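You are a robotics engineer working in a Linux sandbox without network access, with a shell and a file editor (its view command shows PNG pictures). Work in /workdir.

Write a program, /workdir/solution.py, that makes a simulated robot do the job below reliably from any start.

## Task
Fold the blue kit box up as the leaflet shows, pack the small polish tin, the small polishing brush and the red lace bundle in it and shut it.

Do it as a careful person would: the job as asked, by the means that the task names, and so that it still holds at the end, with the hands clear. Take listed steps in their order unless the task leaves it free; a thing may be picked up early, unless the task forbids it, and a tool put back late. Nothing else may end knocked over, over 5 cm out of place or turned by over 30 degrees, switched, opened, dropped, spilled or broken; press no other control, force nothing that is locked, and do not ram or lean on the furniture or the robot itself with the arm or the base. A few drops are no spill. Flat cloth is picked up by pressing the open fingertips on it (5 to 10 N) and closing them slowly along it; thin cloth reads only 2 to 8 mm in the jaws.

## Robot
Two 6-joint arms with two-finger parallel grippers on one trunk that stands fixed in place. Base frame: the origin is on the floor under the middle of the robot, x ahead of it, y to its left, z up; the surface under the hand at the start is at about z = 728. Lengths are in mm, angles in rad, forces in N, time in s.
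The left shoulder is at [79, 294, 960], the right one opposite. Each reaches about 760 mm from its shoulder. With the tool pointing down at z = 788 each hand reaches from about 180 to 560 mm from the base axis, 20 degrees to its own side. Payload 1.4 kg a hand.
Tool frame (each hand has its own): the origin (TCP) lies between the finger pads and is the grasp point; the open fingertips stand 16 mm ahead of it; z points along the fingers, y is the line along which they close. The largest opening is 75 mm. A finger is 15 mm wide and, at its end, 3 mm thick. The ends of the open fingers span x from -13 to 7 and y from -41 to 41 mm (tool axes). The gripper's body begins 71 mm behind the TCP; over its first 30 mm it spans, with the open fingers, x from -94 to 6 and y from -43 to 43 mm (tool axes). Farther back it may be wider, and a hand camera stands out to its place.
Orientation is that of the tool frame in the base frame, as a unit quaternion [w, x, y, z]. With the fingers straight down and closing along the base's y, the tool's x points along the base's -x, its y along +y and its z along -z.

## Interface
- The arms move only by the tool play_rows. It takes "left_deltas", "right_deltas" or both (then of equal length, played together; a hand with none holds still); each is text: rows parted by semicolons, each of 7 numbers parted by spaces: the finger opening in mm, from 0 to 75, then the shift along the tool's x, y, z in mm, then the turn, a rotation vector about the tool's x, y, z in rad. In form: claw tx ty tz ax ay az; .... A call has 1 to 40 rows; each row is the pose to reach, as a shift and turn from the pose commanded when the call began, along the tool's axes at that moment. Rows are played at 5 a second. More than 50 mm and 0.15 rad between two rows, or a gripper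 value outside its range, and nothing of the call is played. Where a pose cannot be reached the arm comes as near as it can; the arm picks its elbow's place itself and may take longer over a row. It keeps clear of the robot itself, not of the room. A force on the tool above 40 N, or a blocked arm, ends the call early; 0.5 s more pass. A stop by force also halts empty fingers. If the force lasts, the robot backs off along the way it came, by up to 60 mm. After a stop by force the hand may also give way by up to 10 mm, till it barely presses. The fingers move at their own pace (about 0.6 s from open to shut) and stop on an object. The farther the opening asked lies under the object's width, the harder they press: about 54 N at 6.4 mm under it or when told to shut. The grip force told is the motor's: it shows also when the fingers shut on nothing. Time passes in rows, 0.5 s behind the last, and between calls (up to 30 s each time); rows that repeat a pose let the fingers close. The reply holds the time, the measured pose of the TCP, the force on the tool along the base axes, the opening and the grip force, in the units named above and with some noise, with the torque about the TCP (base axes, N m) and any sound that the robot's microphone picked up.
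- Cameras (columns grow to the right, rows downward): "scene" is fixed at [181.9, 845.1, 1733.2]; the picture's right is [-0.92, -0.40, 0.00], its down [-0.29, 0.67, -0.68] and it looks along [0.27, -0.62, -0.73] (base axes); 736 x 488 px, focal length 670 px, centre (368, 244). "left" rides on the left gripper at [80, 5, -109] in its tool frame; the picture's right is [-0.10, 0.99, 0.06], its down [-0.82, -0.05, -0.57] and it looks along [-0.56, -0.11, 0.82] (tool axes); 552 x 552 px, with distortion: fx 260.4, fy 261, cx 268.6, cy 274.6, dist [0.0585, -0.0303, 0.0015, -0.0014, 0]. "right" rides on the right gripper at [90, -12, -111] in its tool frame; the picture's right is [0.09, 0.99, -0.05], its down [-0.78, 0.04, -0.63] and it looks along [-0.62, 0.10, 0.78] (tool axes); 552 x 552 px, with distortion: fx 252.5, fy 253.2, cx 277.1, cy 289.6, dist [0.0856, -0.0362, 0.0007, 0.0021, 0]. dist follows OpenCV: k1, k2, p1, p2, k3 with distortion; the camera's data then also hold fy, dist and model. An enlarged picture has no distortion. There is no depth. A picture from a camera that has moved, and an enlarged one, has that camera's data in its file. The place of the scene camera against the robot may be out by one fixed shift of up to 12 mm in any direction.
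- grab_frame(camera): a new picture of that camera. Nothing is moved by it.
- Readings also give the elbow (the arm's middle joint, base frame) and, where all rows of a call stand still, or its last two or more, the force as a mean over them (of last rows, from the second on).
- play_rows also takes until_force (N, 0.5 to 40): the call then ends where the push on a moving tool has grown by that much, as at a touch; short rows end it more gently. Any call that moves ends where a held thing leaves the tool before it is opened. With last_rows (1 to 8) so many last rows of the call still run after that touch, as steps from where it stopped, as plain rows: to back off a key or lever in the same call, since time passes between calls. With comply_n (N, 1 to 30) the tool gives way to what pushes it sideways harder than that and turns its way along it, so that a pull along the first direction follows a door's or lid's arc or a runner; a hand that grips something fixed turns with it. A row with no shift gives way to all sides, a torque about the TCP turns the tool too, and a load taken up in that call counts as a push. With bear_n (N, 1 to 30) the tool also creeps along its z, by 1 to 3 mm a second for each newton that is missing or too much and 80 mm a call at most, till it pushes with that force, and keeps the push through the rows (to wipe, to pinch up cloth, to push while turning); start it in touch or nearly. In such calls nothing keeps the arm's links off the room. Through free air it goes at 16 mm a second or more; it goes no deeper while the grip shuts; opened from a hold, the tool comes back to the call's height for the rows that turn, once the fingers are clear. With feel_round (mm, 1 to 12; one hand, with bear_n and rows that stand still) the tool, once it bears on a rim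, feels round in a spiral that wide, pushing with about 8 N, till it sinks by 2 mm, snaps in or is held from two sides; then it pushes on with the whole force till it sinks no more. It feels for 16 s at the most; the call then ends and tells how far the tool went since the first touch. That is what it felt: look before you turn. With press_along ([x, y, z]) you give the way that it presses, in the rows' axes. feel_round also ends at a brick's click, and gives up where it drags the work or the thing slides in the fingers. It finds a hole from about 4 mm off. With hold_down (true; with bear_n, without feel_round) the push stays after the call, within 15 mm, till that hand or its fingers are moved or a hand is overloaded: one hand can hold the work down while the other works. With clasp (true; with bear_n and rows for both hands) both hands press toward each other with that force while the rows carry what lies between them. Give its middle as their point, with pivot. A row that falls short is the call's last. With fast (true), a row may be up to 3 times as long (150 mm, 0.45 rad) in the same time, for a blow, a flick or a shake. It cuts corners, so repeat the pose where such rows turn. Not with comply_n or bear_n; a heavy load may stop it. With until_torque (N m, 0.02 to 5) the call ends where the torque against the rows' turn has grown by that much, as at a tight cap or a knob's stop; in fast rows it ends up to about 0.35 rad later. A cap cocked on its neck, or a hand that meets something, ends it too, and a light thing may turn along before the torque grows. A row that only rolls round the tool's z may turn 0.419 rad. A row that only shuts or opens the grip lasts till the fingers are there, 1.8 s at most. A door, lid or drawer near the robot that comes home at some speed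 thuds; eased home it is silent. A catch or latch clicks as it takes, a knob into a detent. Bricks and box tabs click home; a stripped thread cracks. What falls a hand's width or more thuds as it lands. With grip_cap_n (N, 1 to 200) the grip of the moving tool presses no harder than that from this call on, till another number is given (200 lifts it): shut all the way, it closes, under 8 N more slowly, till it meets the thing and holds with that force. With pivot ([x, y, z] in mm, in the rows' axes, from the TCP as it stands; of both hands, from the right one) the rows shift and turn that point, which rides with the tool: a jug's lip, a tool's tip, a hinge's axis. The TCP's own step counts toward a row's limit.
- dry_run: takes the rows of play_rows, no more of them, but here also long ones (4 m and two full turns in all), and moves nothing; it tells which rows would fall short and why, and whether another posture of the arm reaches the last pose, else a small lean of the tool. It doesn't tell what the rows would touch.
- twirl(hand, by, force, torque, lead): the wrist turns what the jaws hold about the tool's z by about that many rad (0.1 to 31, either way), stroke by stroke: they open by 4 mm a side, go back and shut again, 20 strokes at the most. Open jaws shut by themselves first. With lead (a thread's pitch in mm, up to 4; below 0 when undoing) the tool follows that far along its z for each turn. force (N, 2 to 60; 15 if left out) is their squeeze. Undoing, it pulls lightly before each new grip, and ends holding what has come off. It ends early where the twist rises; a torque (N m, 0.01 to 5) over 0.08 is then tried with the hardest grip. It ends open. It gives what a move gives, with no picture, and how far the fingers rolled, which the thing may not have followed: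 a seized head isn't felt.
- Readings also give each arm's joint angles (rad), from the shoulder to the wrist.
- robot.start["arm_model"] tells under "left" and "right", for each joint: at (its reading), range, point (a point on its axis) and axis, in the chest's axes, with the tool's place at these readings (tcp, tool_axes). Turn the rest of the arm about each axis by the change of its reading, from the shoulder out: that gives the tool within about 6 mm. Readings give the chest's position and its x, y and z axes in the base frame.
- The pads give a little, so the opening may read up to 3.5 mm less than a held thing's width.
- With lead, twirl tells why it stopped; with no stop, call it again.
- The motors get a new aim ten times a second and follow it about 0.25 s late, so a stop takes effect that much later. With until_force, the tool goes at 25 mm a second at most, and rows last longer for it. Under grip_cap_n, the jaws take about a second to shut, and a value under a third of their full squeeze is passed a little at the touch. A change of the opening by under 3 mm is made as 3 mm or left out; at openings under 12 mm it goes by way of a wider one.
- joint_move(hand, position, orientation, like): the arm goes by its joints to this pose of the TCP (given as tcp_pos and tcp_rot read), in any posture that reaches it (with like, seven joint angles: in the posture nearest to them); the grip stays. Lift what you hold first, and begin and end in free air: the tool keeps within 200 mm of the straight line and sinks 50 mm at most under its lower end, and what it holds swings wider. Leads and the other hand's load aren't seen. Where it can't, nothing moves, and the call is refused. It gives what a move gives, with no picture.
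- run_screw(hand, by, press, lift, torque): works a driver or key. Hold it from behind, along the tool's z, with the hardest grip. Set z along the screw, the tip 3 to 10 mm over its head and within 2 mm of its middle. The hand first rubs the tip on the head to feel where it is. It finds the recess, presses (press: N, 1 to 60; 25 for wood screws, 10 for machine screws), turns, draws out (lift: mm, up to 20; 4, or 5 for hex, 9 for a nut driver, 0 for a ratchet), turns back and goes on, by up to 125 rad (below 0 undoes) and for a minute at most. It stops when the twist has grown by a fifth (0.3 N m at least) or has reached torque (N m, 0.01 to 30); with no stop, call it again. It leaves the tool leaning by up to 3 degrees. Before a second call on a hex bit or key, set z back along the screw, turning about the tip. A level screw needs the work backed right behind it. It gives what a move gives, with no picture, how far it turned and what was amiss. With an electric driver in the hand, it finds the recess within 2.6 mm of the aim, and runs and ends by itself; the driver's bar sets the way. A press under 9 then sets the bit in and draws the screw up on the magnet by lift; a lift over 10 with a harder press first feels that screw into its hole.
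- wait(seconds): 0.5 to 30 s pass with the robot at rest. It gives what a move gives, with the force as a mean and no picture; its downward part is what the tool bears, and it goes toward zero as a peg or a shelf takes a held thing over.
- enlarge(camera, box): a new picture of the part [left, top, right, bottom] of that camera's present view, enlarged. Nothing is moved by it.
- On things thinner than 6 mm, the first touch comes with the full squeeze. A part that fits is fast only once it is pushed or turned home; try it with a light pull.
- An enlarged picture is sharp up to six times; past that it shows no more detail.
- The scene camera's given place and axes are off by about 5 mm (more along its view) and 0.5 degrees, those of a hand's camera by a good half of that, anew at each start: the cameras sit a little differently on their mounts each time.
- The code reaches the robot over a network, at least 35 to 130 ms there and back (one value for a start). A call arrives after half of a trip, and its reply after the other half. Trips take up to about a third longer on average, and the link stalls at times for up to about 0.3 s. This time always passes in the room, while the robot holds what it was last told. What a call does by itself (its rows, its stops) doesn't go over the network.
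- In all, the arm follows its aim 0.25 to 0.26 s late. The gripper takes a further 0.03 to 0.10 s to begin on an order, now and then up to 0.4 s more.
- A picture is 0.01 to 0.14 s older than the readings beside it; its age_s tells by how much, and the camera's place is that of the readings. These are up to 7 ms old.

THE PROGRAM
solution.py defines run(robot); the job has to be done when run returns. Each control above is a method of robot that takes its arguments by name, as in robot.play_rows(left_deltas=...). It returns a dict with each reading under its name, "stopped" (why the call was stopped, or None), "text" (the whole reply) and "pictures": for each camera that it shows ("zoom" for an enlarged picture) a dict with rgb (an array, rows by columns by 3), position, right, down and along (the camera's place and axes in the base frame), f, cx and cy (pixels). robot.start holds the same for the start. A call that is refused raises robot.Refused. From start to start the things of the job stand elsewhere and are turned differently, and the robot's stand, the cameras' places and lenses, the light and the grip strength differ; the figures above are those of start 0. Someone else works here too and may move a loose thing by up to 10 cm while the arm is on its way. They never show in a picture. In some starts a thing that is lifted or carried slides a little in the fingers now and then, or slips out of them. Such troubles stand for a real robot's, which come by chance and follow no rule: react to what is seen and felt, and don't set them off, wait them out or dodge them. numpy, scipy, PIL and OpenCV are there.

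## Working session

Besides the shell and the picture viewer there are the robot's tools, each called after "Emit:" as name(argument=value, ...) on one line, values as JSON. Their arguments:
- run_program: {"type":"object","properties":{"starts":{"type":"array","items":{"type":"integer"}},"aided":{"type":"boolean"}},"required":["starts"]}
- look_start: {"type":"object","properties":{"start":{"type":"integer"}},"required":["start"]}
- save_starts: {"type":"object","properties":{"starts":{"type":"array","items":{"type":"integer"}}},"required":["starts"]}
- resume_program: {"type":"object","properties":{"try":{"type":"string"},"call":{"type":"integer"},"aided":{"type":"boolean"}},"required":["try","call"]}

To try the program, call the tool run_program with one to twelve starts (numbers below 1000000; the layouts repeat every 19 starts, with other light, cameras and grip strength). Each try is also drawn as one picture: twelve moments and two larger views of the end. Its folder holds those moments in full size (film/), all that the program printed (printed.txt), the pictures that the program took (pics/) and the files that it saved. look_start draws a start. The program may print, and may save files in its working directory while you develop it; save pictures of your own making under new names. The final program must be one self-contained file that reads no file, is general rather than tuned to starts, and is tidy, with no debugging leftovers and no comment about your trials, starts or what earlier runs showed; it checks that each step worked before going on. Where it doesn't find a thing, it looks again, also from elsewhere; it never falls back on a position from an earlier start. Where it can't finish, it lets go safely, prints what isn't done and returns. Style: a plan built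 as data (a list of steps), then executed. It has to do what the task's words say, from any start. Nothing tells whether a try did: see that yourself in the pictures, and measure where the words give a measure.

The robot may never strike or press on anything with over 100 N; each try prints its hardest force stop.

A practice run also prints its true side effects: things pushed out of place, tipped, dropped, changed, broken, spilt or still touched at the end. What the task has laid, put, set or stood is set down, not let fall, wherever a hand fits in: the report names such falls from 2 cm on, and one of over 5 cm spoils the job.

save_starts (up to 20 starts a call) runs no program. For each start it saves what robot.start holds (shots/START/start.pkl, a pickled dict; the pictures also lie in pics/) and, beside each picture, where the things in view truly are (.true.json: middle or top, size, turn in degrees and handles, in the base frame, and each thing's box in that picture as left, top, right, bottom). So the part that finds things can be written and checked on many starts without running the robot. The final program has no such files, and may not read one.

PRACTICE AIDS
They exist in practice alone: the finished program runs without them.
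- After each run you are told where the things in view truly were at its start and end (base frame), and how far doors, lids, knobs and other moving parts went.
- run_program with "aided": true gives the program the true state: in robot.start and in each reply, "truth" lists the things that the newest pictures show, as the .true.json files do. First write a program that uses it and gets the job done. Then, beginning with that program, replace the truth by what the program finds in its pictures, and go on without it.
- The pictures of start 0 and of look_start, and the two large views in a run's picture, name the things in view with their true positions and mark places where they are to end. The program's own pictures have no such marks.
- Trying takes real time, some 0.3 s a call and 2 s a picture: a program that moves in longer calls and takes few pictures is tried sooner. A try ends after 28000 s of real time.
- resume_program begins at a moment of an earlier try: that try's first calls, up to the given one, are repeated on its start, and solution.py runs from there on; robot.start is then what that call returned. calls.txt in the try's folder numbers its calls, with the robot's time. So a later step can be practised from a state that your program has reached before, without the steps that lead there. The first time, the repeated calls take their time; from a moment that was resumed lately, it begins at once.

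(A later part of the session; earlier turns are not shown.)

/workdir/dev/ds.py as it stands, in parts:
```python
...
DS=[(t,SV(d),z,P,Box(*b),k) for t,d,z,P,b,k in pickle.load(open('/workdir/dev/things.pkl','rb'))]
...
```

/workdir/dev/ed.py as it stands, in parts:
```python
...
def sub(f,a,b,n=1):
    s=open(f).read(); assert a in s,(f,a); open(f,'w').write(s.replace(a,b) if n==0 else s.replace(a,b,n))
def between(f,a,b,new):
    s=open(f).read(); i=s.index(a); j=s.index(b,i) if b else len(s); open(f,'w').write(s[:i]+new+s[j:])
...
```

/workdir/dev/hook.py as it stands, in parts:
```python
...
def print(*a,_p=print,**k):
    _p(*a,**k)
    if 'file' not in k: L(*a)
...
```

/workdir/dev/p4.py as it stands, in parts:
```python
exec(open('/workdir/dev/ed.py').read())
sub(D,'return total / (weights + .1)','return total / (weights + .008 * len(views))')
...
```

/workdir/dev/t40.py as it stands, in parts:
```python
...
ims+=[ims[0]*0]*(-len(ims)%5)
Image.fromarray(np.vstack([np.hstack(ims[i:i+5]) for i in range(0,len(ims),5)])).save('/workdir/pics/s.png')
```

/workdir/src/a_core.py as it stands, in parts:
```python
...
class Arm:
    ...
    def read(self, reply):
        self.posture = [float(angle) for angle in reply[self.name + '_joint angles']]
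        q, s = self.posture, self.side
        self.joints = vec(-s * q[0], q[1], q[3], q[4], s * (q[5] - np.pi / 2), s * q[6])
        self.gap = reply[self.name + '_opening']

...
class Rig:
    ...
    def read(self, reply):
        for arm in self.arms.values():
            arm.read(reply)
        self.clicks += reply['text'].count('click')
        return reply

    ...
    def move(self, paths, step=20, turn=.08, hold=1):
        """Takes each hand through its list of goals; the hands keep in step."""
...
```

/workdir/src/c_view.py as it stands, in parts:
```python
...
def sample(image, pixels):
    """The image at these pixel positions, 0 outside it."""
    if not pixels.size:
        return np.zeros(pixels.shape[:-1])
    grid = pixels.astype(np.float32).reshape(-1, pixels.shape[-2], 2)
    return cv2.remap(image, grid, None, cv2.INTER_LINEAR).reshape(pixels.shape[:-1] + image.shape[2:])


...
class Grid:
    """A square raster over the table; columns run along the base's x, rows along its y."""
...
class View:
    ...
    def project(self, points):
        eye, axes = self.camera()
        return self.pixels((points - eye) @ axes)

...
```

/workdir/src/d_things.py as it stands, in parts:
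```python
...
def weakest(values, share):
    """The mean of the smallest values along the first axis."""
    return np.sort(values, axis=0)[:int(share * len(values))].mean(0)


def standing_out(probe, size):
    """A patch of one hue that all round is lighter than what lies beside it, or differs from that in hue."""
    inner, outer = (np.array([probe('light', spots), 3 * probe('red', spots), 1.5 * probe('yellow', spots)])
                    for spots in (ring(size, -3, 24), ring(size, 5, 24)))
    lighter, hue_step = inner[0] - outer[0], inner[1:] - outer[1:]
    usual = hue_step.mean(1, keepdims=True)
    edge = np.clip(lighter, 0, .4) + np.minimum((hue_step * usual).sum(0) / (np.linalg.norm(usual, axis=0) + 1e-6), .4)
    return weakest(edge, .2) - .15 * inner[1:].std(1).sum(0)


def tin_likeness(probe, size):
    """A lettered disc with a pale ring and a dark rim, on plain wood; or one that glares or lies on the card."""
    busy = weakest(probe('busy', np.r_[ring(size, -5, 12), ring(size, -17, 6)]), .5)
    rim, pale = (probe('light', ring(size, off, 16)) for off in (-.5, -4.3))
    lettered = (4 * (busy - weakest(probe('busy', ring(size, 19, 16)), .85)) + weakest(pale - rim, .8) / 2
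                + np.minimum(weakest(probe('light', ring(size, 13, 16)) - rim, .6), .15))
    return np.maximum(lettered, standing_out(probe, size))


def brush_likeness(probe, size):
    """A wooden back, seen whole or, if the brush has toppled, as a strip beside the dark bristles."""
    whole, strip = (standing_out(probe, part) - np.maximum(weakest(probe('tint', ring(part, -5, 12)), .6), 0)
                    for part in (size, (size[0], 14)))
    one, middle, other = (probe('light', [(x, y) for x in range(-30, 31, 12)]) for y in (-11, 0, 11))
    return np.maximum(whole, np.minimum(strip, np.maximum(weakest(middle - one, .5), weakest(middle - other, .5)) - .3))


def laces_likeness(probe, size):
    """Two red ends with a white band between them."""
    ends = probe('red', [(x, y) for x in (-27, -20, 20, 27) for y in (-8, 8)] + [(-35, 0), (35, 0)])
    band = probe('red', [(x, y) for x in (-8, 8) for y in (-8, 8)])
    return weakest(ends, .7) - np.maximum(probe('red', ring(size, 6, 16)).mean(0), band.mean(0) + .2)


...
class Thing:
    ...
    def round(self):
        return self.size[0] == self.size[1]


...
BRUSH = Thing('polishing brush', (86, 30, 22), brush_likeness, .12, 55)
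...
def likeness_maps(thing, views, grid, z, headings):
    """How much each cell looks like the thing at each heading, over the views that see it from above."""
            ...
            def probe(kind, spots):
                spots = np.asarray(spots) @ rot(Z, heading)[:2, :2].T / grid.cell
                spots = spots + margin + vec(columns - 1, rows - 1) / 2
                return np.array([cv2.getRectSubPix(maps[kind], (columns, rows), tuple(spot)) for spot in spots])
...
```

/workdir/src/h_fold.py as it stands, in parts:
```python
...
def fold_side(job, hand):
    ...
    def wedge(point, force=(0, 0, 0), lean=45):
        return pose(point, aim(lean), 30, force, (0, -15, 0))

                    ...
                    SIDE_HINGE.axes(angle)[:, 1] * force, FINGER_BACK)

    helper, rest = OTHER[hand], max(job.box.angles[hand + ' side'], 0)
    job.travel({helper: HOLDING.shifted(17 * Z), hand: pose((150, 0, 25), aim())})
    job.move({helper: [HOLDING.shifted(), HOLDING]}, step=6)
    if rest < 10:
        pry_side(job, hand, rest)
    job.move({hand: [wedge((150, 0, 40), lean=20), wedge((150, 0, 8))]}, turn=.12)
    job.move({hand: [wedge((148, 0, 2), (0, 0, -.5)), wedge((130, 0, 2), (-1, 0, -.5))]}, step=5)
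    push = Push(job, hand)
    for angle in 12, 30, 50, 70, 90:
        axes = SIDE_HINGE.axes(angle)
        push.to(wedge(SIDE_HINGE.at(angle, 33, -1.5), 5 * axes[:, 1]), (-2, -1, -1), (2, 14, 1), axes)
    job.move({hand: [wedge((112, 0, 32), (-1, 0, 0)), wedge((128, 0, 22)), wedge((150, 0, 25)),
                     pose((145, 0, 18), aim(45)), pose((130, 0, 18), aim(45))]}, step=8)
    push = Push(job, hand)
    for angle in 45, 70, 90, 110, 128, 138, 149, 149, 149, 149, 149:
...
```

```bash
cd /workdir; cat src/e_job.py src/f_carry.py; cat dev/ds.py dev/t23.py dev/ed.py
```

```text
# ------------------------------------------------------- the hands at the box
#
# Poses are told in the box frame as for the right hand; for the left hand they are mirrored.

UPRIGHT = vec([0, -1, 0], [-1, 0, 0], [0, 0, -1])


def aim(lean=0, toward=0, spin=0):
    """Tool axes: the wrist leans toward one heading, and the jaws close along another."""
    return rot(Z, toward) @ rot(Y, lean) @ rot(Z, spin - toward) @ UPRIGHT


def pose(point, axes, gap=0, force=(0, 0, 0), at=(0, 0, 0)):
    """The goal that brings a spot of the hand (from between its fingertips, in tool axes) to the point."""
    return Goal(point - axes @ at, axes, gap, vec(*force))


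def placed(frame, hand, goal):
    """The goal in the base frame."""
    mirror = frame.axes * (-SIDE[hand], 1, 1)
    return Goal(frame.origin + mirror @ goal.tip, mirror @ goal.axes * (1, -SIDE[hand], 1),
                goal.gap, mirror @ goal.force)


def both(value):
    return dict.fromkeys(HANDS, value)


TABLE_FRAME = Box((0, 0, 730), -90)
ASIDE = pose((330, 300, 200), aim())
SURVEY = [pose((130, 380, 190), aim(0, 0, -20)), ASIDE, pose((400, 420, 225), aim(0, 0, 90)),
          pose((400, 550, 230), aim(15, -90, 90)), pose((180, 550, 220), aim(15, -90, 90)),
          pose((180, 440, 200), aim(0, 0, 90))]
SEARCH = [pose((130, 320, 190), aim(0, 0, 60)), pose((260, 400, 190), aim()), pose((480, 330, 200), aim()),
          pose((500, 500, 225), aim(0, 0, 30)), pose((290, 580, 215), aim(15, -90, 20)),
          pose((130, 520, 200), aim(10, -90, 20))]
LOOKOUTS = [pose((140, 100, 150), aim(20, 0, 100)), pose((135, -15, 115), aim(0, 0, 10))]


class Job:
    """The robot and what it knows about the table."""

    def __init__(self, robot):
        self.rig = Rig(robot)
        self.arms = self.rig.arms
        self.doubts = {arm: np.diag(ERROR_SPREAD ** 2) for arm in self.arms.values()}
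        self.box = self.table = self.turning_point = self.station = None
        self.places, self.stations, self.locked, self.setbacks = {}, {}, set(), Counter()

    @contextmanager
    def trying(self, *choice):
        """Counts a failure against the choice that led to it, so that another one is preferred next time."""
        self.setbacks[choice] += 1
        yield
        self.setbacks[choice] -= 1

    def move(self, paths, **pace):
        self.rig.move({hand: [placed(self.box, hand, goal) for goal in path] for hand, path in paths.items()}, **pace)

    def travel(self, goals, level=90, hold=2):
        self.rig.travel({hand: placed(self.box, hand, goal) for hand, goal in goals.items()},
                        self.box.origin[2] + level, hold)

    def local(self, hand, vector):
        return vector @ self.box.axes * (-SIDE[hand], 1, 1)

    def where(self, hand, at=(0, 0, 0)):
        """Where a spot of the hand has got to."""
        tip, axes = self.arms[hand].pose()
        return self.local(hand, tip + axes * (1, -SIDE[hand], 1) @ at - self.box.origin)

    def follow(self, hand, grip):
        """Takes the box to have moved with the hand that holds it by this grip."""
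        goal, (tip, axes) = placed(self.box, hand, grip), self.arms[hand].pose()
        turn = np.degrees(log(axes @ goal.axes.T)[2])
        origin = tip + rot(Z, turn) @ (self.box.origin - goal.tip)
        self.box = Box((*origin[:2], self.box.origin[2]), self.box.yaw + turn, self.box.angles)

    def hold_down(self, hand, force):
        """Sets the hand down on the card under it and presses."""
        goal = self.arms[hand].goal
        goal = goal.shifted(Z * (self.box.origin[2] + CARD - goal.tip[2]))
        self.rig.move({hand: [goal, replace(goal, force=-force * Z)]}, step=6)

    def feel_table(self, hand):
        """Lowers the hand till it touches; tells how far over its former goal that is."""
        arm = self.arms[hand]
        goal = arm.goal
        self.rig.move({hand: [replace(goal.shifted(-10 * Z), force=-1.5 * Z)]}, step=6, hold=3)
        return arm.pose()[0][2] - goal.tip[2]

    def ease_off(self, hand):
        goal = self.arms[hand].goal
        self.rig.move({hand: [goal.shifted(), goal.shifted(15 * Z)]}, step=6)

    def snap(self, hands=HANDS):
        """Pictures from hands that have come to rest in free air."""
        views = []
        for hand in hands:
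            self.arms[hand].learn_friction()
            picture = self.rig.robot.grab_frame(camera=hand)['pictures'][hand]
            views.append(View(picture, self.arms[hand], self.arms[OTHER[hand]]))
        return views

    def look_from(self, poses, frame, level=90):
        views = []
        for goal in poses:
            self.rig.travel({hand: arm.eased(placed(frame, hand, goal)) for hand, arm in self.arms.items()},
                            frame.origin[2] + level, hold=4)
            views += self.snap()
        return views

    def look(self, expected):
        """Measures the box anew, beginning with the expected angles of the creases that were worked on."""
        for _ in range(3):
            last = self.box
            views = self.look_from(LOOKOUTS, Box(last.origin, np.clip(last.yaw, -110, -70)))
            box = measure_box(last, views, expected, self.locked)
            self.box = box or match_silhouette(
                last, self.look_from(SURVEY[:2], TABLE_FRAME, 190), 220, range(0, 360, 6))[0]
            if box and box.is_near(last, 25, 10):
                return views
        raise Failed('the box is not seen clearly')

    def outlines(self, but=None):
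        return [place.outline(thing) for thing, place in self.places.items() if thing is not but]

    def expect_card(self, hands, thickness=CARD):
        for hand in hands:
            gap = self.arms[hand].gap
            if not thickness - 2.2 < gap < thickness + 4:
                raise Failed(f'the {hand} jaws read {gap:.1f} mm where they should hold {thickness:.0f} mm of card')

    def let_go(self):
        """Stops pressing, opens the jaws and draws the hands back, up and out to their sides."""
        paths, middle = {}, (self.box or TABLE_FRAME).origin
        for hand, arm in self.arms.items():
            rest = Goal(*arm.pose(), arm.goal.gap)
            loose = replace(rest, gap=min(arm.gap + 14 * (arm.gap > 1), 75))
            clear = arm.eased(loose.drawn_back(35).raised_to(middle[2] + 90))
            outward = arm.side * Y * max(170 - arm.side * (clear.tip - middle)[1], 0)
            paths[hand] = rest, loose, clear, clear.shifted(outward)
        for k in range(4):
            with suppress(Failed, self.rig.robot.Refused):
                self.rig.move({hand: [path[k]] for hand, path in paths.items()}, step=10, hold=3)
        self.rig.realign()


class Push:
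    """Moves a hand against a resistance, adding the force that its lag asks for."""

    def __init__(self, job, hand, gain=.6):
        self.job, self.hand, self.gain, self.extra = job, hand, gain, np.zeros(3)

    def to(self, goal, low, high, axes=np.eye(3), hold=1):
        """The force is kept between low and high along the axes."""
        force = np.clip(goal.force @ axes + self.extra, low, high)
        self.go(replace(goal, force=axes @ force), hold)
        arm, ways = self.job.arms[self.hand], self.job.local(self.hand, np.eye(3)) @ axes
        give = ways.T @ arm.compliance() @ ways
        wanted = give @ force + self.gain * arm.lag() @ ways
        for k in [0, 1, 2] * 30:
            force[k] = np.clip(force[k] + (wanted[k] - give[k] @ force) / give[k, k], low[k], high[k])
        self.extra = force - goal.force @ axes

    def go(self, goal, hold):
        self.job.move({self.hand: [goal]}, step=6, hold=hold)


class BracedPush(Push):
    """A push that the other hand takes up; the goals move along with that hand."""

    def __init__(self, job, hand):
        super().__init__(job, hand, .5)
        self.brace = job.arms[OTHER[hand]]
        self.start = self.brace.pose()

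    def go(self, goal, hold=1):
        goal, (tip, axes) = placed(self.job.box, self.hand, goal), self.brace.pose()
        turn = exp(Z * log(axes @ self.start[1].T))
        goal.tip[:2] = (tip + turn @ (goal.tip - self.start[0]))[:2]
        bracing = replace(self.brace.goal, force=vec(*-goal.force[:2], -8))
        self.job.rig.move({self.hand: [goal], self.brace.name: [bracing]}, step=6, hold=hold + 1)


class Hinge:
    """A crease as the hands meet it."""

    def __init__(self, point, axis, flat):
        self.point, self.axis, self.flat = vec(*point), axis, flat

    def axes(self, angle):
        """Outward along the panel, the way that it folds, and along the crease."""
        out = rot(self.axis, angle) @ self.flat
        return np.c_[out, np.cross(self.axis, out), self.axis]

    def at(self, angle, out, ahead=0, along=0):
        return self.point + self.axes(angle) @ (out, ahead, along)

    def swing(self, goal, angle):
        turn = rot(self.axis, angle)
        return Goal(self.point + turn @ (goal.tip - self.point), turn @ goal.axes, goal.gap, turn @ goal.force)


SIDE_HINGE = Hinge((96.5, 0, 1.5), -Y, X)
FRONT_HINGE = Hinge((0, -66.5, 1.5), -X, -Y)
BACK_HINGE = Hinge((0, 66.5, 1.5), X, Y)
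WING_HINGE = Hinge((92.3, 180, 1.5), -Y, X)
FINGER_BACK = (0, 1.5, 0)


# ---------------------------------------------------------- carrying things

LOW, HIGH = 32.0, 66.0                      # things are carried this high over the table, and over the box's wall


@dataclass
class Grip:
    """A way to hold a thing: the hand, its heading against the thing's, and its lean along and across the thing."""
    hand: str
    turn: float
    pitch: float
    roll: float
    rise: float                             # of the fingertips over the thing's underside

    def goal(self, place, gap=0, height=0):
        heading, ahead = rot(Z, place.heading + self.turn), -self.pitch / 6
        return pose(place.at + heading @ (ahead, 0, 6 + self.rise + height),
                    heading @ rot(X, self.roll) @ rot(Y, self.pitch) @ DOWN, gap, at=(-2, 0, -6))


def trouble_meter(job, hand):
    """A function that tells how awkward a goal is for the arm, and whether it crowds the box or the waiting arm."""
    def trouble(goal):
        _, _, elbow, _, _, twist = arm.solve(goal)
        room = clearance(arm.balls(goal), obstacles)
        return 20 * arm.strain(goal) + 80 * max(.9 - elbow, 0) + 3 * abs(twist) + 5 * max(4 - room, 0)

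    arm, waiting = job.arms[hand], job.arms[OTHER[hand]].balls(placed(TABLE_FRAME, OTHER[hand], ASIDE))
    obstacles = np.r_[job.box.raised_card(), waiting + (0, 0, 0, 20), waiting + (0, 0, -65, 20)]
    return trouble


def choose_grip(job, thing, targets):
    """The easiest grip that takes the thing from where it lies to one of each hand's targets, and that target."""
    place, wide, best = job.places[thing], thing.size[1] + 12, (np.inf, None, None)
    meters = {hand: trouble_meter(job, hand) for hand in HANDS}
    rolls = range(-10, 11, 10) if thing.round else range(-20, 21, 10)
    leans = sorted(product(range(-40, 31, 10), rolls), key=lambda lean: abs(lean[0]) + 3 * abs(lean[1]))
    for (pitch, roll), (hand, arm), turn in product(leans, job.arms.items(), range(0, 360, 30 if thing.round else 180)):
        grip, trouble = Grip(hand, turn, pitch, roll, 2 + abs(roll) / 4), meters[hand]
        cost = (trouble(grip.goal(place, wide)) + abs(pitch) + 3 * abs(roll) + .1 * abs(place.at[1] - arm.foot[1])
                + 25 * job.setbacks[thing, hand])
        for rank, target in enumerate(targets[hand] if cost < best[0] else ()):
            option = cost + trouble(replace(grip, roll=0).goal(target, wide)) + .1 * rank, grip, target
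            best = min(best, option, key=lambda choice: choice[0])
    return best[1:]


def seek(job, rounds=(SURVEY, SEARCH)):
    """Looks over the table, and from other places in each round, as long as a thing's place is not known."""
    for poses in rounds:
        if len(job.places) < len(THINGS):
            job.places = find_things(job.look_from(poses, TABLE_FRAME), job.box, job.places)
    missing = [thing.name for thing in THINGS if thing not in job.places]
    if missing:
        raise Failed('not seen: ' + ', '.join(missing))


def vantages(job, grip, place):
    """Three poses that show the place from well above: over the grip, or with the camera at the side."""
    def cost(goal):
        return trouble(goal) + 1000 * max(.82 - unit(goal.tip + goal.axes @ CAMERA - place.at)[2], 0)

    arm, trouble = job.arms[grip.hand], trouble_meter(job, grip.hand)
    toward = np.degrees(np.arctan2(*(arm.foot - place.at)[1::-1]))
    goals = [arm.eased(grip.goal(place, 75).shifted(shift))
             for shift in vec((0, 0, 65), (-30, 30, 110), (-30, -30, 110))]
    for back, spin in product((90, 130), (0, 180)):
        goals.append(min((pose(place.at, aim(lean, toward, toward + spin), 75, at=(10, 0, back))
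                          for lean in range(0, 36, 5)), key=cost))
    return [goals[k] for k in np.argsort([cost(goal) + 20 * rank for rank, goal in enumerate(goals)])[:3]]


def lies_as_seen(job, thing, grip):
    """Brings the hand over the thing and finds it anew; tells whether the grip still suits."""
    arm, helper, last = job.arms[grip.hand], OTHER[grip.hand], job.places.pop(thing)
    grid = Grid(last.at, 125, 3)
    for goal in vantages(job, grip, last):
        job.rig.travel({grip.hand: goal, helper: placed(TABLE_FRAME, helper, ASIDE)}, last.at[2] + 100, hold=4)
        views = job.snap([grip.hand])
        if last.boxed:
            place = find_in_box(thing, views, job.box, job.outlines())
        else:
            place = find_thing(thing, views, grid, job.box.origin[2], distance_to(grid.paint(job.outlines()), grid) > 5)
        if place:
            place.heading = last.heading + (0 if thing.round else wrap(2 * (place.heading - last.heading)) / 2)
            job.places[thing] = place
            return (np.linalg.norm(place.at - last.at) < 25 and abs(place.heading - last.heading) < 12
                    and arm.strain(grip.goal(place)) < arm.strain(grip.goal(last)) + 3)
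    raise Failed(f'the {thing.name} is no longer where it was seen')


def set_down(job, thing, grip, place, height, spare):
    """Takes the held thing to the place at this height, lowers it with care and opens the jaws by the spare."""
    arm, above = job.arms[grip.hand], grip.goal(place, 0, height)
    job.rig.travel({grip.hand: arm.eased(above)}, above.tip[2], hold=1)
    for lower in np.linspace(height, 0, int(height / 16) + 1)[1:]:
        job.rig.move({grip.hand: [grip.goal(place, 0, lower)]}, step=8, hold=1 + (lower == 0))
        if arm.lag()[2] < -12:
            raise Failed(f'something is in the way of the {thing.name}')
    if arm.gap > 10:
        job.places[thing] = place
    opening = min(arm.gap + spare, 75)
    job.rig.move({grip.hand: [grip.goal(place, opening)]}, hold=3)
    job.rig.move({grip.hand: [arm.eased(grip.goal(place, opening, 60))]}, step=12)


def take_hold(job, thing, grip, place):
    """Sets the open fingers down on both sides of the thing and shuts them."""
    hand, arm, wide = grip.hand, job.arms[grip.hand], min(thing.size[1] + (14 if place.boxed else 28), 75)
    job.rig.travel({hand: arm.eased(grip.goal(place, wide, 50))}, place.at[2], hold=0)
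    job.rig.move({hand: [grip.goal(place, wide)]}, step=10)
    off = job.feel_table(hand) + 1
    if off > 11:
        raise Failed(f'the fingers do not get down beside the {thing.name}')
    job.rig.move({hand: [grip.goal(place, wide, off), grip.goal(place, 0, off - abs(grip.roll) / 4)]}, hold=5)
    if not -14 < arm.gap - thing.size[1] < 8:
        raise Failed(f'the {thing.name} is not between the fingers')


def move_thing(job, thing, targets, height, spare, gate=None):
    """Carries the thing to the easiest of the targets; it is kept low as far as the gate."""
    for _ in range(4):
        grip, target = choose_grip(job, thing, targets)
        if lies_as_seen(job, thing, grip):
            break
    else:
        del job.places[thing]
        raise Failed(f'the {thing.name} is seen somewhere else each time')
    arm, place, level = job.arms[grip.hand], job.places.pop(thing), replace(grip, roll=0)
    with job.trying(thing, grip.hand):
        take_hold(job, thing, grip, place)
        try:
            if gate:
                waypoint = level.goal(Place(gate(place), target.heading), 0, LOW)
                job.rig.travel({grip.hand: waypoint}, grip.goal(place, 0, LOW).tip[2], hold=0)
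            set_down(job, thing, level, target, height, spare)
        except Failed:
            job.rig.wait(1)
            if arm.gap > 10 and thing not in job.places:
                set_down(job, thing, grip, place, height, spare)
            raise
    if thing not in job.places:
        raise Failed(f'the {thing.name} slipped out')


def is_packed(job, thing):
    """Whether the thing lies on the box's floor, clear of where the wings and the flap go."""
    outline = (job.places[thing].outline(thing) - job.box.origin[:2]) @ job.box.axes[:2, :2]
    return job.places[thing].boxed and (np.abs(outline - (0, 5)) < (88, 59)).all()


def berths(job, thing, hand):
    """The best free spot for the thing in the box, at the headings that it may have there."""
    def cost(option):
        x, y, turn = option
        outline = Place(job.box.spread(vec(x, y)), job.box.yaw + turn).outline(thing)
        room = min([sample(others, grid.cells(outline)).min(), 14])
        aside = min(abs(x + SIDE[hand] * thing.column), abs(abs(x) - thing.column) + 10)
        return aside + abs(y - 4) + (90 - turn) - 15 * room

    grid = Grid(job.box.origin, 130, 2)
    others = distance_to(grid.paint(job.outlines(thing)), grid)
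    x, y, turn = min([*product(range(-60, 61, 5), [4], [90]),
                      *product(range(-35, 36, 5), range(-26, 35, 10), [0])], key=cost)
    turns = sorted(range(-150, 181, 30), key=abs) if thing.round else (0, 180)
    return [Place(job.box.origin + job.box.axes @ (x, y, CARD), job.box.yaw + turn + more, True) for more in turns]


def take_stock(job):
    """Looks what lies in the box, and seeks on the table what is missing."""
    views = job.look({})
    job.places = {thing: place for thing, place in job.places.items() if not place.boxed}
    for thing in [thing for thing in THINGS if thing not in job.places]:
        place = find_in_box(thing, views, job.box, job.outlines())
        if place:
            job.places[thing] = place
    seek(job)


def pack(job, *things):
    """Sees to it that these things lie in the box."""
    def gate(place):
        return job.box.origin + job.box.axes @ (175 * np.sign((place.at - job.box.origin) @ job.box.axes[:, 0]), -10, 0)

    take_stock(job)
    for thing in things:
        if not is_packed(job, thing):
            far = np.linalg.norm(job.places[thing].at - job.box.origin) > 190
            move_thing(job, thing, {hand: berths(job, thing, hand) for hand in HANDS}, HIGH, 10, gate if far else None)
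            take_stock(job)
    for thing in things:
        if not is_packed(job, thing):
            raise Failed(f'the {thing.name} is not seen lying well inside the box')
exec(open('/workdir/dev/lib.py').read())
class SV(View):
    def __init__(s,d):
        s.d=d; s.focal,s.centre,s.distortion=d['focal'],d['centre'],d['dist']
    rgb=property(lambda s:s.d['rgb'].astype(np.float32)); free=property(lambda s:s.d['free'].astype(np.float32)); tint=property(lambda s:s.d['tint'].astype(np.float32))
    def camera(s): return s.d['eye'],s.d['axes']
DS=[(t,SV(d),z,P,Box(*b),k) for t,d,z,P,b,k in pickle.load(open('/workdir/dev/things.pkl','rb'))]
def shows(th,v,z,P,steep=.7):
    if th.name not in P: return False
    xy,h,size=P[th.name]; o=Place(vec(*xy,z),h).outline(th,4); eye=v.camera()[0]
    return (sample(v.free,v.project(np.c_[o,np.full(len(o),z+th.size[2])]))>.5).all() and (eye[2]-z)/np.linalg.norm(eye-vec(*xy,z))>steep
def crop(th,v,z,P,R=(62,40),cell=1):
    xy,h,size=P[th.name]; g=Grid((0,0),vec(*R),cell); pts=g.at(0)@rot(Z,h).T+vec(*xy,z+th.size[2]-3); return np.uint8(sample(v.rgb,v.project(pts)))
def evaluate(th,base,lm=None,R=120,verbose=8,sel=None):
    """true score vs best false score in single views"""
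    lm=lm or likeness_maps; rows=[]
    for t,v,z,P,b,k in DS:
        if not shows(base,v,z,P,.75) or t in('s111l',) or t.startswith('68.27') and k>21 and int(t.split(':')[1])>420 or sel and not sel(t,k): continue
        xy,h,_=P[base.name]; grid=Grid(xy+(1.1,-1.3),R,3); H=np.arange(0,180,180 if th.round else 10)
        others=[Place(vec(*P[o.name][0],z),P[o.name][1]).outline(o) for o in THINGS if o is not base and o.name in P]
        m=lm(th,[v],grid,z,H)*(distance_to(grid.paint(others),grid)>5); d=np.linalg.norm(grid.xy-xy,axis=-1); top=m.max(0)
        near=np.where(d<12,top,-9); far=np.where(d>=15,top,-9); c=np.unravel_index(near.argmax(),d.shape); f=np.unravel_index(far.argmax(),d.shape)
        far2=np.where(d>=45,top,-9)
        rows.append((near.max()-far.max(),t,near.max(),far.max(),far2.max(),grid.xy[c]-xy,grid.xy[f]-xy))
    rows.sort(key=lambda r:r[0]); A=np.array([r[2:5] for r in rows])
    print(len(rows),'wrong',sum(r[0]<0 for r in rows),'true pct',np.percentile(A[:,0],(0,5,20,50)).round(2).tolist(),'false(>45) pct',np.percentile(A[:,2],(50,80,95,100)).round(2).tolist())
    for r in rows[:verbose]: print('   %-10s true %.2f false %.2f %.2f'%r[1:5],r[5],r[6])
    return rows
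exec(open('/workdir/dev/ds.py').read())
for th in [t for t in THINGS if t.name.split()[-1] in sys.argv[1:]]:
    print(th.name); evaluate(th,th,verbose=4)
    if 'all' not in sys.argv: continue
    G={}
    for t,v,z,P,b,k in DS:
        if k==0: G.setdefault(t.split(':')[0],[]).append((v,z,P))
    for key,L in G.items():
        views=[l[0] for l in L][:12]; _,z,P=L[0]; grid=Grid((490,20),vec(310,570),3)
        if th.name not in P: continue
        t0=time.time(); top=likeness_maps(th,views,grid,z,np.arange(0,180,180 if th.round else 10)).max(0); s=''; rest=np.ones(grid.shape,bool)
        for o in THINGS:
            if o.name in P: d=np.linalg.norm(grid.xy-P[o.name][0],axis=-1); s+=' %s %.2f'%(o.name.split()[-1],top[d<35].max()); rest&=d>35
        c=np.unravel_index((top*rest).argmax(),top.shape); print('  ',key,s,'else %.2f'%top[c],grid.xy[c],'%.0fs'%(time.time()-t0))
import re,os
os.chdir('/workdir')
def sub(f,a,b,n=1):
    s=open(f).read(); assert a in s,(f,a); open(f,'w').write(s.replace(a,b) if n==0 else s.replace(a,b,n))
def between(f,a,b,new):
    s=open(f).read(); i=s.index(a); j=s.index(b,i) if b else len(s); open(f,'w').write(s[:i]+new+s[j:])
A,B,C,D,E,F,G,H,I,P=['src/'+f for f in sorted(os.listdir('src')) if f.endswith('.py')]
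```

```bash
cd /workdir; cat > /tmp/e.py <<'EOF'
exec(open('/workdir/dev/ed.py').read())
between(D,'def standing_out(','def tin_likeness','''def standing_out(probe, size, shade=1, offs=(-3, 5)):
    """A patch of one hue that all round is lighter (with shade -1, darker) than its surround, or differs in hue."""
    inner, outer = (np.array([probe('light', spots), 3 * probe('red', spots), 1.5 * probe('yellow', spots)])
                    for spots in (ring(size, off, 24) for off in offs))
    step, hue_step = shade * (inner[0] - outer[0]), inner[1:] - outer[1:]
    usual = hue_step.mean(1, keepdims=True)
    edge = np.clip(step, 0, .4) + np.minimum((hue_step * usual).sum(0) / (np.linalg.norm(usual, axis=0) + 1e-6), .4)
    return weakest(edge, .2) - .15 * inner[1:].std(1).sum(0)


''')
between(D,'def brush_likeness(','def laces_likeness','''def brush_likeness(probe, size):
    """A wooden back; or, if the brush has toppled, a strip of it beside the dark bristles, or these alone."""
    whole, strip = (standing_out(probe, part) - np.maximum(weakest(probe('tint', ring(part, -5, 12)), .6), 0)
                    for part in (size, (size[0], 14)))
    one, middle, other = (probe('light', [(x, y) for x in range(-30, 31, 12)]) for y in (-11, 0, 11))
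    on_side = np.minimum(strip, np.maximum(weakest(middle - one, .5), weakest(middle - other, .5)) - .3)
    light, tint = (probe(kind, ring(size, -7, 24)) for kind in ('light', 'tint'))
    bristles = standing_out(probe, size, -1, (-7, 6)) - light.std(0) / 2 - 2 * np.maximum(abs(tint.mean(0) - .4) - .2, 0)
    return np.max([whole, on_side, bristles - .08], axis=0)


''')
sub(H,"job.move({hand: [wedge((148, 0, 2), (0, 0, -.5)), wedge((130, 0, 2), (-1, 0, -.5))]}, step=5)","job.move({hand: [wedge((146, 0, 2.5)), wedge((130, 0, 5), (-1, 0, 0))]}, step=5)")
EOF
python3 /tmp/e.py; awk 'length>120{print FILENAME": "FNR}' src/*.py; cd dev; python3 t23.py brush all
```

```text
src/d_things.py: 45
Still running in the background as job /tmp/bash_jobs.1000/3fd25f2e750f (pid 16064).
```

```bash
cat /tmp/bash_jobs.1000/3fd25f2e750f/stdout; ps aux --sort=-%cpu | head -5; free -m
```

```text
src/d_things.py: 45
USER       PID %CPU %MEM    VSZ   RSS TTY      STAT START   TIME COMMAND
root         1  0.4  0.3  67824 15220 ?        S<Ll 02:24   3:08 /process_api --firecracker-init --addr 0.0.0.0:2024 --max-ws-buffer-size 32768 --block-local-connections --log-vsock-port 5002 --control-vsock-port 5001 --listen-vsock-port 2024 --tcp-readiness-only --auth-required
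root     14279  0.4  0.0      0     0 ?        I    13:12   0:20 [kdamond.0]
               total        used        free      shared  buff/cache   available
Mem:            3984        1269        2703          13         254        2715
Swap:              0           0           0
```

```bash
cat /tmp/bash_jobs.1000/3fd25f2e750f/stdout /tmp/bash_jobs.1000/3fd25f2e750f/stderr; cd /workdir; sed -n 45p src/d_things.py
```

```text
src/d_things.py: 45
polishing brush
108 wrong 0 true pct [0.13, 0.23, 0.33, 0.38] false(>45) pct [0.02, 0.03, 0.06, 0.1]
   54.9:18    true 0.13 false 0.01 0.01 [1.1 4.7] [106.1  16.7]
   68.27:8    true 0.15 false 0.00 0.00 [1.1 1.7] [ -49.9 -121.3]
   s98r       true 0.37 false 0.20 0.03 [-4.9  4.7] [-7.9 13.7]
   63.4:8     true 0.21 false 0.03 0.03 [-1.9  1.7] [ 97.1 115.7]
   51.97  bundle -0.05 brush 0.40 tin -0.01 else 0.04 [ 396. -475.] 26s
   51.100  bundle -0.07 brush 0.24 tin -0.00 else 0.03 [ 459. -460.] 24s
   51.106  bundle -0.08 brush 0.30 tin -0.02 else 0.07 [351. 398.] 26s
   51.113  bundle 0.01 brush 0.15 tin -0.03 else 0.04 [ 459. -409.] 25s
   51.117  bundle 0.01 brush 0.13 tin 0.00 else 0.03 [582. 452.] 24s
   51.129  bundle -0.06 brush 0.30 tin 0.00 else 0.15 [282. -64.] 25s
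   51.130  bundle -0.06 brush 0.34 tin 0.00 else 0.05 [ 504. -352.] 24s
   54.9  bundle -0.04 brush 0.20 tin -0.04 else 0.12 [717. 404.] 38s
   54.12  bundle 0.10 brush 0.39 tin -0.03 else 0.23 [ 390. -457.] 38s
   62.16  bundle -0.05 brush 0.30 tin 0.00 else 0.27 [ 357. -469.] 37s
   62.18  bundle -0.01 brush 0.31 tin -0.03 else 0.24 [ 276. -505.] 37s
   62.3  bundle -0.02 brush 0.28 tin -0.03 else 0.19 [ 312. -505.] 35s
   62.5  bundle -0.02 brush 0.42 tin -0.04 else 0.25 [ 348. -502.] 38s
   63.0  bundle -0.06 brush 0.51 tin -0.02 else 0.17 [ 366. -550.] 37s
   63.2  bundle -0.04 brush 0.31 tin -0.02 else 0.04 [312. 554.] 38s
   63.4  bundle -0.06 brush 0.31 tin -0.05 else 0.06 [ 375. -502.] 39s
   68.19  bundle -0.06 brush 0.48 tin -0.02 else 0.14 [ 366. -550.] 39s
   68.20  bundle -0.03 brush 0.44 tin -0.05 else 0.03 [ 240. -538.] 37s
   68.22  bundle -0.02 brush 0.21 tin -0.05 else 0.24 [ 318. -502.] 36s
   68.26  bundle -0.02 brush 0.36 tin -0.03 else 0.11 [ 420. -523.] 36s
   68.27  bundle -0.07 brush 0.33 tin -0.04 else 0.03 [ 462. -304.] 35s
   68.35  bundle -0.04 brush 0.32 tin 0.00 else 0.19 [ 357. -472.] 36s
    bristles = standing_out(probe, size, -1, (-7, 6)) - light.std(0) / 2 - 2 * np.maximum(abs(tint.mean(0) - .4) - .2, 0)
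```

```bash
cd /workdir/dev; cat > t43.py <<'EOF'
exec(open('/workdir/dev/ds.py').read())
G={}
for t,v,z,P,b,k in DS:
    if k==0: G.setdefault(t.split(':')[0],[]).append((v,z,P))
old=open('/workdir/bak/f/d_things.py').read() if os.path.exists('/workdir/bak/f/d_things.py') else open('/workdir/bak/f/src/d_things.py').read()
ns=dict(globals()); exec(old[old.index('def standing_out'):old.index('def laces_likeness')],ns)
OLD=replace(BRUSH,likeness=ns['brush_likeness'])
tiles=[]
for key,xy in [('51.129',(282,-64)),('54.9',(717,404)),('54.12',(390,-457)),('62.16',(357,-469)),('62.18',(276,-505)),('62.3',(312,-505)),('62.5',(348,-502)),('63.0',(366,-550)),('68.22',(318,-502)),('68.35',(357,-472))]:
    L=G[key]; views=[l[0] for l in L][:12]; z=L[0][1]; g=Grid(xy,12,3); H=np.arange(0,180,10)
    per=[likeness_maps(BRUSH,[v],g,z,H).max() for v in views]
    print(key,'old %.2f new %.2f'%(likeness_maps(OLD,views,g,z,H).max(),likeness_maps(BRUSH,views,g,z,H).max()),np.round(per,2).tolist())
    v=views[int(np.argmax(per))]; tiles.append(np.uint8(sample(v.rgb,v.project(Grid(xy,110,1).at(z+19)))))
Image.fromarray(np.vstack([np.hstack(tiles[:5]),np.hstack(tiles[5:])])).save('/workdir/pics/s.png')
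EOF
python3 t43.py
```

```text
Traceback (most recent call last):
  File "/workdir/dev/t43.py", line 5, in <module>
    old=open('/workdir/bak/f/d_things.py').read() if os.path.exists('/workdir/bak/f/d_things.py') else open('/workdir/bak/f/src/d_things.py').read()
                                                     ^^
NameError: name 'os' is not defined. Did you forget to import 'os'?
```

View /workdir/pics/s.png

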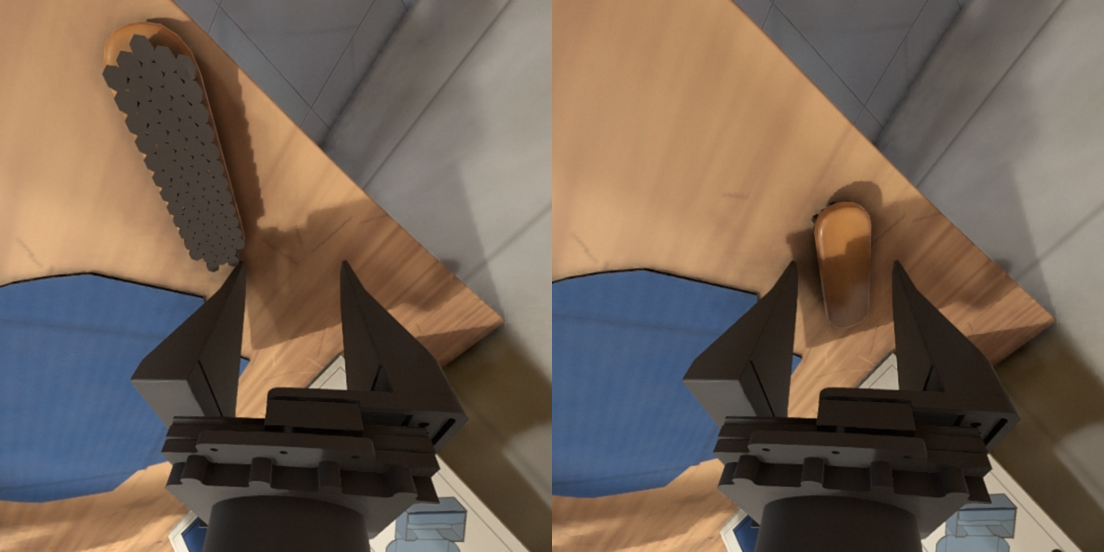

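```bash
cd /workdir/dev; sed -i '1a import os' t43.py; ls ../bak/f; python3 t43.py
```

```text
a_core.py
b_box.py
c_view.py
d_things.py
e_job.py
f_carry.py
g_prepare.py
h_fold.py
i_shut.py
solution_final_079.py
z_plan.py
51.129 old 0.15 new 0.15 [0.0, 0.0, 0.0, 0.0, 0.0, 0.28, 0.0, 0.0]
54.9 old -0.13 new 0.12 [0.0, 0.0, 0.0, 0.0, 0.0, 0.0, 0.14, 0.0, 0.0, 0.0, 0.0, 0.0]
54.12 old -0.14 new 0.23 [0.0, 0.26, 0.0, 0.23, 0.0, 0.27, 0.0, 0.27, 0.0, 0.0, 0.0, 0.0]
62.16 old -0.10 new 0.27 [0.0, 0.0, 0.0, 0.29, 0.0, 0.28, 0.0, 0.26, 0.0, 0.0, 0.0, 0.0]
62.18 old -0.07 new 0.24 [0.0, 0.0, 0.0, 0.28, 0.0, 0.0, 0.0, 0.0, 0.0, 0.0, 0.0, 0.0]
62.3 old -0.18 new 0.19 [0.0, 0.0, 0.0, 0.27, 0.0, 0.22, 0.0, 0.0, 0.0, 0.0, 0.0, 0.0]
62.5 old 0.10 new 0.25 [0.0, 0.0, 0.0, 0.29, 0.0, 0.0, 0.0, 0.0, 0.0, 0.0, 0.0, 0.0]
63.0 old -0.08 new 0.17 [0.0, 0.0, 0.0, 0.22, 0.0, 0.0, 0.0, 0.0, 0.0, 0.0, 0.0, 0.0]
68.22 old -0.16 new 0.24 [0.0, 0.0, 0.0, 0.27, 0.0, 0.25, 0.0, 0.0, 0.0, 0.0, 0.0, 0.0]
68.35 old -0.01 new 0.19 [0.0, 0.25, 0.0, 0.29, 0.0, 0.17, 0.0, 0.0, 0.0, 0.0, 0.0, 0.0]
```

View /workdir/pics/s.png

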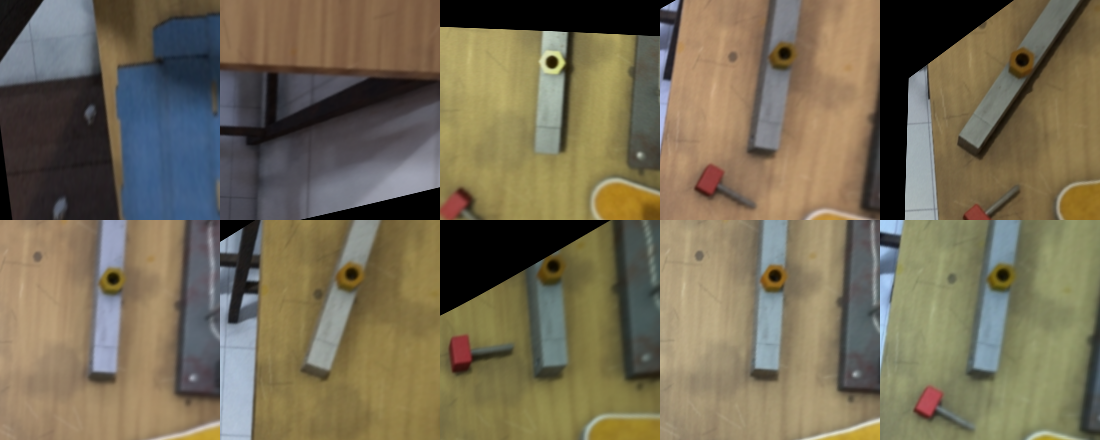

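```bash
cd /workdir; sed -n 1,125p src/c_view.py; cat dev/lib.py | head -80
```

```text
# ---------------------------------------------------------------- pictures

def sample(image, pixels):
    """The image at these pixel positions, 0 outside it."""
    if not pixels.size:
        return np.zeros(pixels.shape[:-1])
    grid = pixels.astype(np.float32).reshape(-1, pixels.shape[-2], 2)
    return cv2.remap(image, grid, None, cv2.INTER_LINEAR).reshape(pixels.shape[:-1] + image.shape[2:])


def blur(image, sigma):
    return cv2.GaussianBlur(image.astype(np.float32), (0, 0), sigma)


def fill(image, points, value=1):
    eighths = np.rint(np.clip(points, -4000, 4000) * 8).astype(np.int32)
    cv2.fillConvexPoly(image, cv2.convexHull(eighths), value, shift=3)


class Grid:
    """A square raster over the table; columns run along the base's x, rows along its y."""

    def __init__(self, middle, reach, cell):
        self.cell, self.corner = cell, np.asarray(middle[:2], float) - reach
        steps = [np.arange(0, 2 * r, cell) for r in np.broadcast_to(reach, 2)]
        self.xy = np.stack(np.meshgrid(*steps), -1) + self.corner
        self.shape = self.xy.shape[:2]

    def at(self, z):
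        return np.dstack([self.xy, np.full(self.shape, z)])

    def cells(self, points):
        return (points[..., :2] - self.corner) / self.cell

    def paint(self, solids):
        image = np.zeros(self.shape, np.float32)
        for solid in solids:
            fill(image, self.cells(solid))
        return image


class View:
    """A hand camera's picture, with the arm's readings at that moment."""

    def __init__(self, picture, arm, other):
        self.arm, self.joints, self.sense = arm, arm.joints, arm.sense
        tip, axes = arm.forward(arm.joints)
        self.eye = (picture['position'] - tip) @ axes
        self.lens = axes.T @ np.array([picture[k] for k in ('right', 'down', 'along')]).T
        self.focal = vec(picture['f'], picture.get('fy', picture['f']))
        self.centre = vec(picture['cx'], picture['cy']) - .5
        self.distortion = picture.get('dist', np.zeros(5))
        self.wobble = np.zeros(6)           # this picture's own error of pose
        self.rgb = blur(picture['rgb'], .7)
        self.free = self.unhidden(other)
        red, blue = self.rgb[..., 0], self.rgb[..., 2]
        tint = np.log((blue + 4) / (red + 4))
        seen = tint[self.free > 0]
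        card = np.clip(np.median(seen[seen > np.percentile(seen, 99) - .3]), .5, 1.1)
        wood = np.median(np.r_[seen[seen < card - .9], card - 1.2])
        self.tint = ((tint - wood) / (card - wood)).astype(np.float32)      # 0 on wood, 1 on card
        self.card_or_wood = np.interp(self.tint, (.2, .4, .55, .7), (-1, 0, 0, 1)) * self.free
        self.near_blue = cv2.dilate(self.tint, np.ones((5, 5)))
        self.blueness = (blue - np.exp(wood) * red).astype(np.float32)

    def unhidden(self, other):
        """1 where the picture shows neither this hand nor the other arm."""
        free, half = np.ones(self.rgb.shape[:2], np.float32), self.arm.gap / 2
        finger = [(5, -1, 1), (5, 4, 1), (-6, -1, 1), (-6, 4, 1), (9, -2, -30), (8, 14, -40),
                  (6, -4, -80), (6, 26, -80), (-60, -2, -68), (-60, 24, -68)]
        parts = [[(x, s * (half + y), z) for x, y, z in finger] for s in (1, -1)]
        parts += [[(x, y, z) for x in (8, -94) for y in (-62, 0, 62) for z in (-76, -150)]]
        for part in parts:
            fill(free, self.pixels((part - self.eye) @ self.lens), 0)
        eye, axes = self.camera()
        for *middle, radius in other.balls(Goal(*other.pose(), other.gap)):
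            local = (middle - eye) @ axes
            if local[2] > radius:
                ring = np.array([rot(local, a) @ unit(np.cross(local, X)) for a in range(0, 360, 30)])
                fill(free, self.pixels(local + (radius + 6) * ring), 0)
        return cv2.erode(free, np.ones((9, 9)), borderValue=0)

    def camera(self):
        tip, axes = self.arm.pose(self.joints, self.sense)
        error = self.arm.error[LENS]
        return (tip + axes @ (self.eye + error[:3]) + self.wobble[:3],
                exp(self.wobble[3:]) @ axes @ exp(error[3:]) @ self.lens)

    def pixels(self, local):
        k1, k2, p1, p2, k3 = self.distortion
        x, y = np.moveaxis(local[..., :2] / np.maximum(local[..., 2:], 1), -1, 0)
        r = np.minimum(x * x + y * y, 2.6)
        gain, near = 1 + k1 * r + k2 * r ** 2 + k3 * r ** 3, r < 2.6
        return self.centre + self.focal * np.stack([x * gain + near * (2 * p1 * x * y + p2 * (r + 2 * x * x)),
                                                    y * gain + near * (2 * p2 * x * y + p1 * (r + 2 * y * y))], -1)

    def project(self, points):
        eye, axes = self.camera()
        return self.pixels((points - eye) @ axes)

    def shadow(self, points, z):
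        """Where the lines of sight through the points meet the level z."""
        eye = self.camera()[0]
        return eye + (points - eye) * (eye[2] - z) / np.maximum(eye[2] - points[..., 2:], 20)

    def find_edges(self, pixels, out, reach):
        """How far along its way out the blue ends near each pixel, and whether it does."""
        steps = np.arange(-reach - 2.5, reach + 2.6, .5)
        lines = pixels[:, None] + out[:, None] * steps[:, None]
        blue, tint, free = (sample(image, lines) for image in (self.blueness, self.tint, self.free))
        drop = (blue[:, 2:-6] - blue[:, 6:-2]) / (np.abs(blue[:, :-8]) + 8)
        real = (tint[:, :-8] > .65) & (tint[:, :-8] - tint[:, 7:-1] > .22) & (tint[:, 7:-1] < .68) & (free[:, 8:] > .5)
        merit = (drop * real * (1 - .5 * (steps[4:-4] / reach) ** 2))[:, 1:-1]
        row, best = np.arange(len(pixels)), merit.argmax(1) + 1
        before, peak, after = (drop[row, best + k] for k in (-1, 0, 1))
        nudge = np.clip((before - after) / (2 * (before - 2 * peak + after) - 1e-6), -1, 1)
        return steps[4:-4][best] + .5 * nudge, merit[row, best - 1] > .15


# ------------------------------------------------------------ finding the box

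WOBBLE = vec(.4, .4, .4, .002, .002, .002)

"""offline: all of src/ in one namespace + helpers"""
import glob,pickle,json,time,sys
for f in sorted(glob.glob('/workdir/src/[a-y]_*.py')): exec(compile(open(f).read(),f,'exec'))
from util import sheet
np.set_printoptions(precision=1,suppress=True,linewidth=200)
STARTS=sorted(int(p.split('/')[-1]) for p in glob.glob('/workdir/shots/*'))
def truth(n):
    out={}
    for m in [k for k in STARTS if k%19==n%19 and k!=n]+[n]:
        for f in glob.glob(f'/workdir/shots/{m}/pics/*.true.json'):
            T=json.load(open(f)); T=T if isinstance(T,list) else T.get('things',T); out.update({t['name']:t for t in T})
    return out
def start_views(n):
    s=pickle.load(open(f'/workdir/shots/{n}/start.pkl','rb')); arms={h:Arm(h,s) for h in HANDS}
    return arms,[View(s['pictures'][h],arms[h],arms[OTHER[h]]) for h in HANDS]
def draw(box,v,gain=1.0):
    im=np.clip(v.rgb*gain*(.6+.4*v.free[...,None])+(1-v.free[...,None])*[25,0,0],0,255).astype(np.uint8)
    p,o,*_=box.edges(v); px=v.project(p); met=v.find_edges(px,o,2)[1]
    for q,m in zip(np.rint(px).astype(int),met): im[q[1],q[0]]=(0,255,0) if m else (255,0,0)
    return im
def start_fit(n):
    arms,views=start_views(n)
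    box=match_silhouette(Box((420,0,728),0),views,300,range(0,360,6))[0]
    S={v:match_silhouette(box,[v],60,range(-12,13,3)) for v in views}
    good={v:s[0] for v,s in S.items() if s[1]>9000}
    fit=Fit(box,list(good),[300,300,8,60]+[.01]*14,{a:np.diag(ERROR_SPREAD**2) for a in arms.values()})
    fit.pull_to(good); fit.follow_edges((16,12,8,5,3,3)); return arms,views,box
def true_in(box,n,name):
    T=truth(n); b=T['blue kit box']; t=T[name]; d=box.yaw-b['yaw']
    return box.origin+rot(Z,d)@(vec(*t['centre'])-b['centre'])*[1,1,0]+Z*t['size'][2],t['yaw']+d
NAMES={'tin':'small polish tin','brush':'small polishing brush','laces':'red lace bundle'}
def survey(n,run='051'):
    s=pickle.load(open(f'/workdir/shots/{n}/start.pkl','rb')); arms={h:Arm(h,s) for h in HANDS}; views=[]
    for h,pic,st in pickle.load(open(f'/workdir/runs/{run}_start{n}/survey.pkl','rb')):
        for k,a in arms.items(): a.joints,a.sense,a.gap=st[k]
        views.append(View(pic,arms[h],arms[OTHER[h]]))
    box=match_silhouette(Box((420,0,728),0),views,300,range(0,360,6))[0]
    S={v:match_silhouette(box,[v],60,range(-12,13,3)) for v in views}
    good={v:s[0] for v,s in S.items() if s[1]>9000}
    fit=Fit(box,list(good),[300,300,8,60]+[.01]*14,{a:np.diag(ERROR_SPREAD**2) for a in arms.values()})
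    fit.pull_to(good); fit.follow_edges((16,12,8,5,3,3)); return arms,views,box
SURV=(97,100,106,113,117,129,130)
from PIL import Image
import io,zlib
def rundir(r):
    r,_,n=str(r).partition('.'); return glob.glob(f'/workdir/runs/{int(r):03d}_*'+(f'start{n}' if n else ''))[0]
def run_shots(r): return pickle.load(open(rundir(r)+'/shots.pkl','rb'))
S0=pickle.load(open('/workdir/shots/0/start.pkl','rb'))
def run_views(r,calls,arms=None,errors=True):
    S=run_shots(r); arms=arms or {h:Arm(h,S0) for h in HANDS}; out=[]; F=sorted(glob.glob(rundir(r)+'/pics/*.png'),key=lambda f:int(f.split('/')[-1].split('_')[0]))
    for n in calls:
        h,pic,st,T,seen,k,box=S[n]
        for g,a in arms.items():
            a.joints,a.sense,a.gap,e=st[g]
            if errors: a.error=e
        f=[f for f in F if f.endswith(h+'.png') and np.abs(vec(*json.load(open(f[:-4]+'.json'))['position'])-pic['position']).max()<.051]
        f=min(f,key=lambda f:abs(int(f.split('/')[-1].split('_')[0])-n))
        v=View(dict(pic,rgb=np.array(Image.open(f).convert('RGB'))),arms[h],arms[OTHER[h]]); v.T,v.seen,v.box,v.n,v.file=T,seen,box and Box(*box),n,f; out.append(v)
    return arms,out
def step_calls(r,k): return [n for n,s in run_shots(r).items() if s[5]==k]
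class U(pickle.Unpickler):
    def persistent_load(s,k): return None if k=='robot' else globals()[k]
def ck(r,k): return U(io.BytesIO(zlib.decompress(open(glob.glob(f'{rundir(r)}/ck{k}_*.pkl')[0],'rb').read()))).load()
from scipy.spatial import ConvexHull
def finger_room(g,angles,zmin=10):
    """box-frame goal (right hand) -> least distance of raised card rims to the fingers"""
    b=Box((0,0,0),0,{**dict.fromkeys(CREASES,0),**angles}); P=np.concatenate([PANELS[n].rim@R.T+s for n,(R,s) in b.frames().items()]); P=(P[P[:,2]>zmin]-g.tip)@g.axes
    f=[(5,-1,1),(5,4,1),(-6,-1,1),(-6,4,1),(9,-2,-30),(8,14,-40),(6,-4,-80),(6,26,-80),(-60,-2,-68),(-60,24,-68)]
    return min((P@E[:,:3].T+E[:,3]).max(1).min() for s in (1,-1) for E in [ConvexHull([(x,s*(g.gap/2+y),z) for x,y,z in f]).equations])
```

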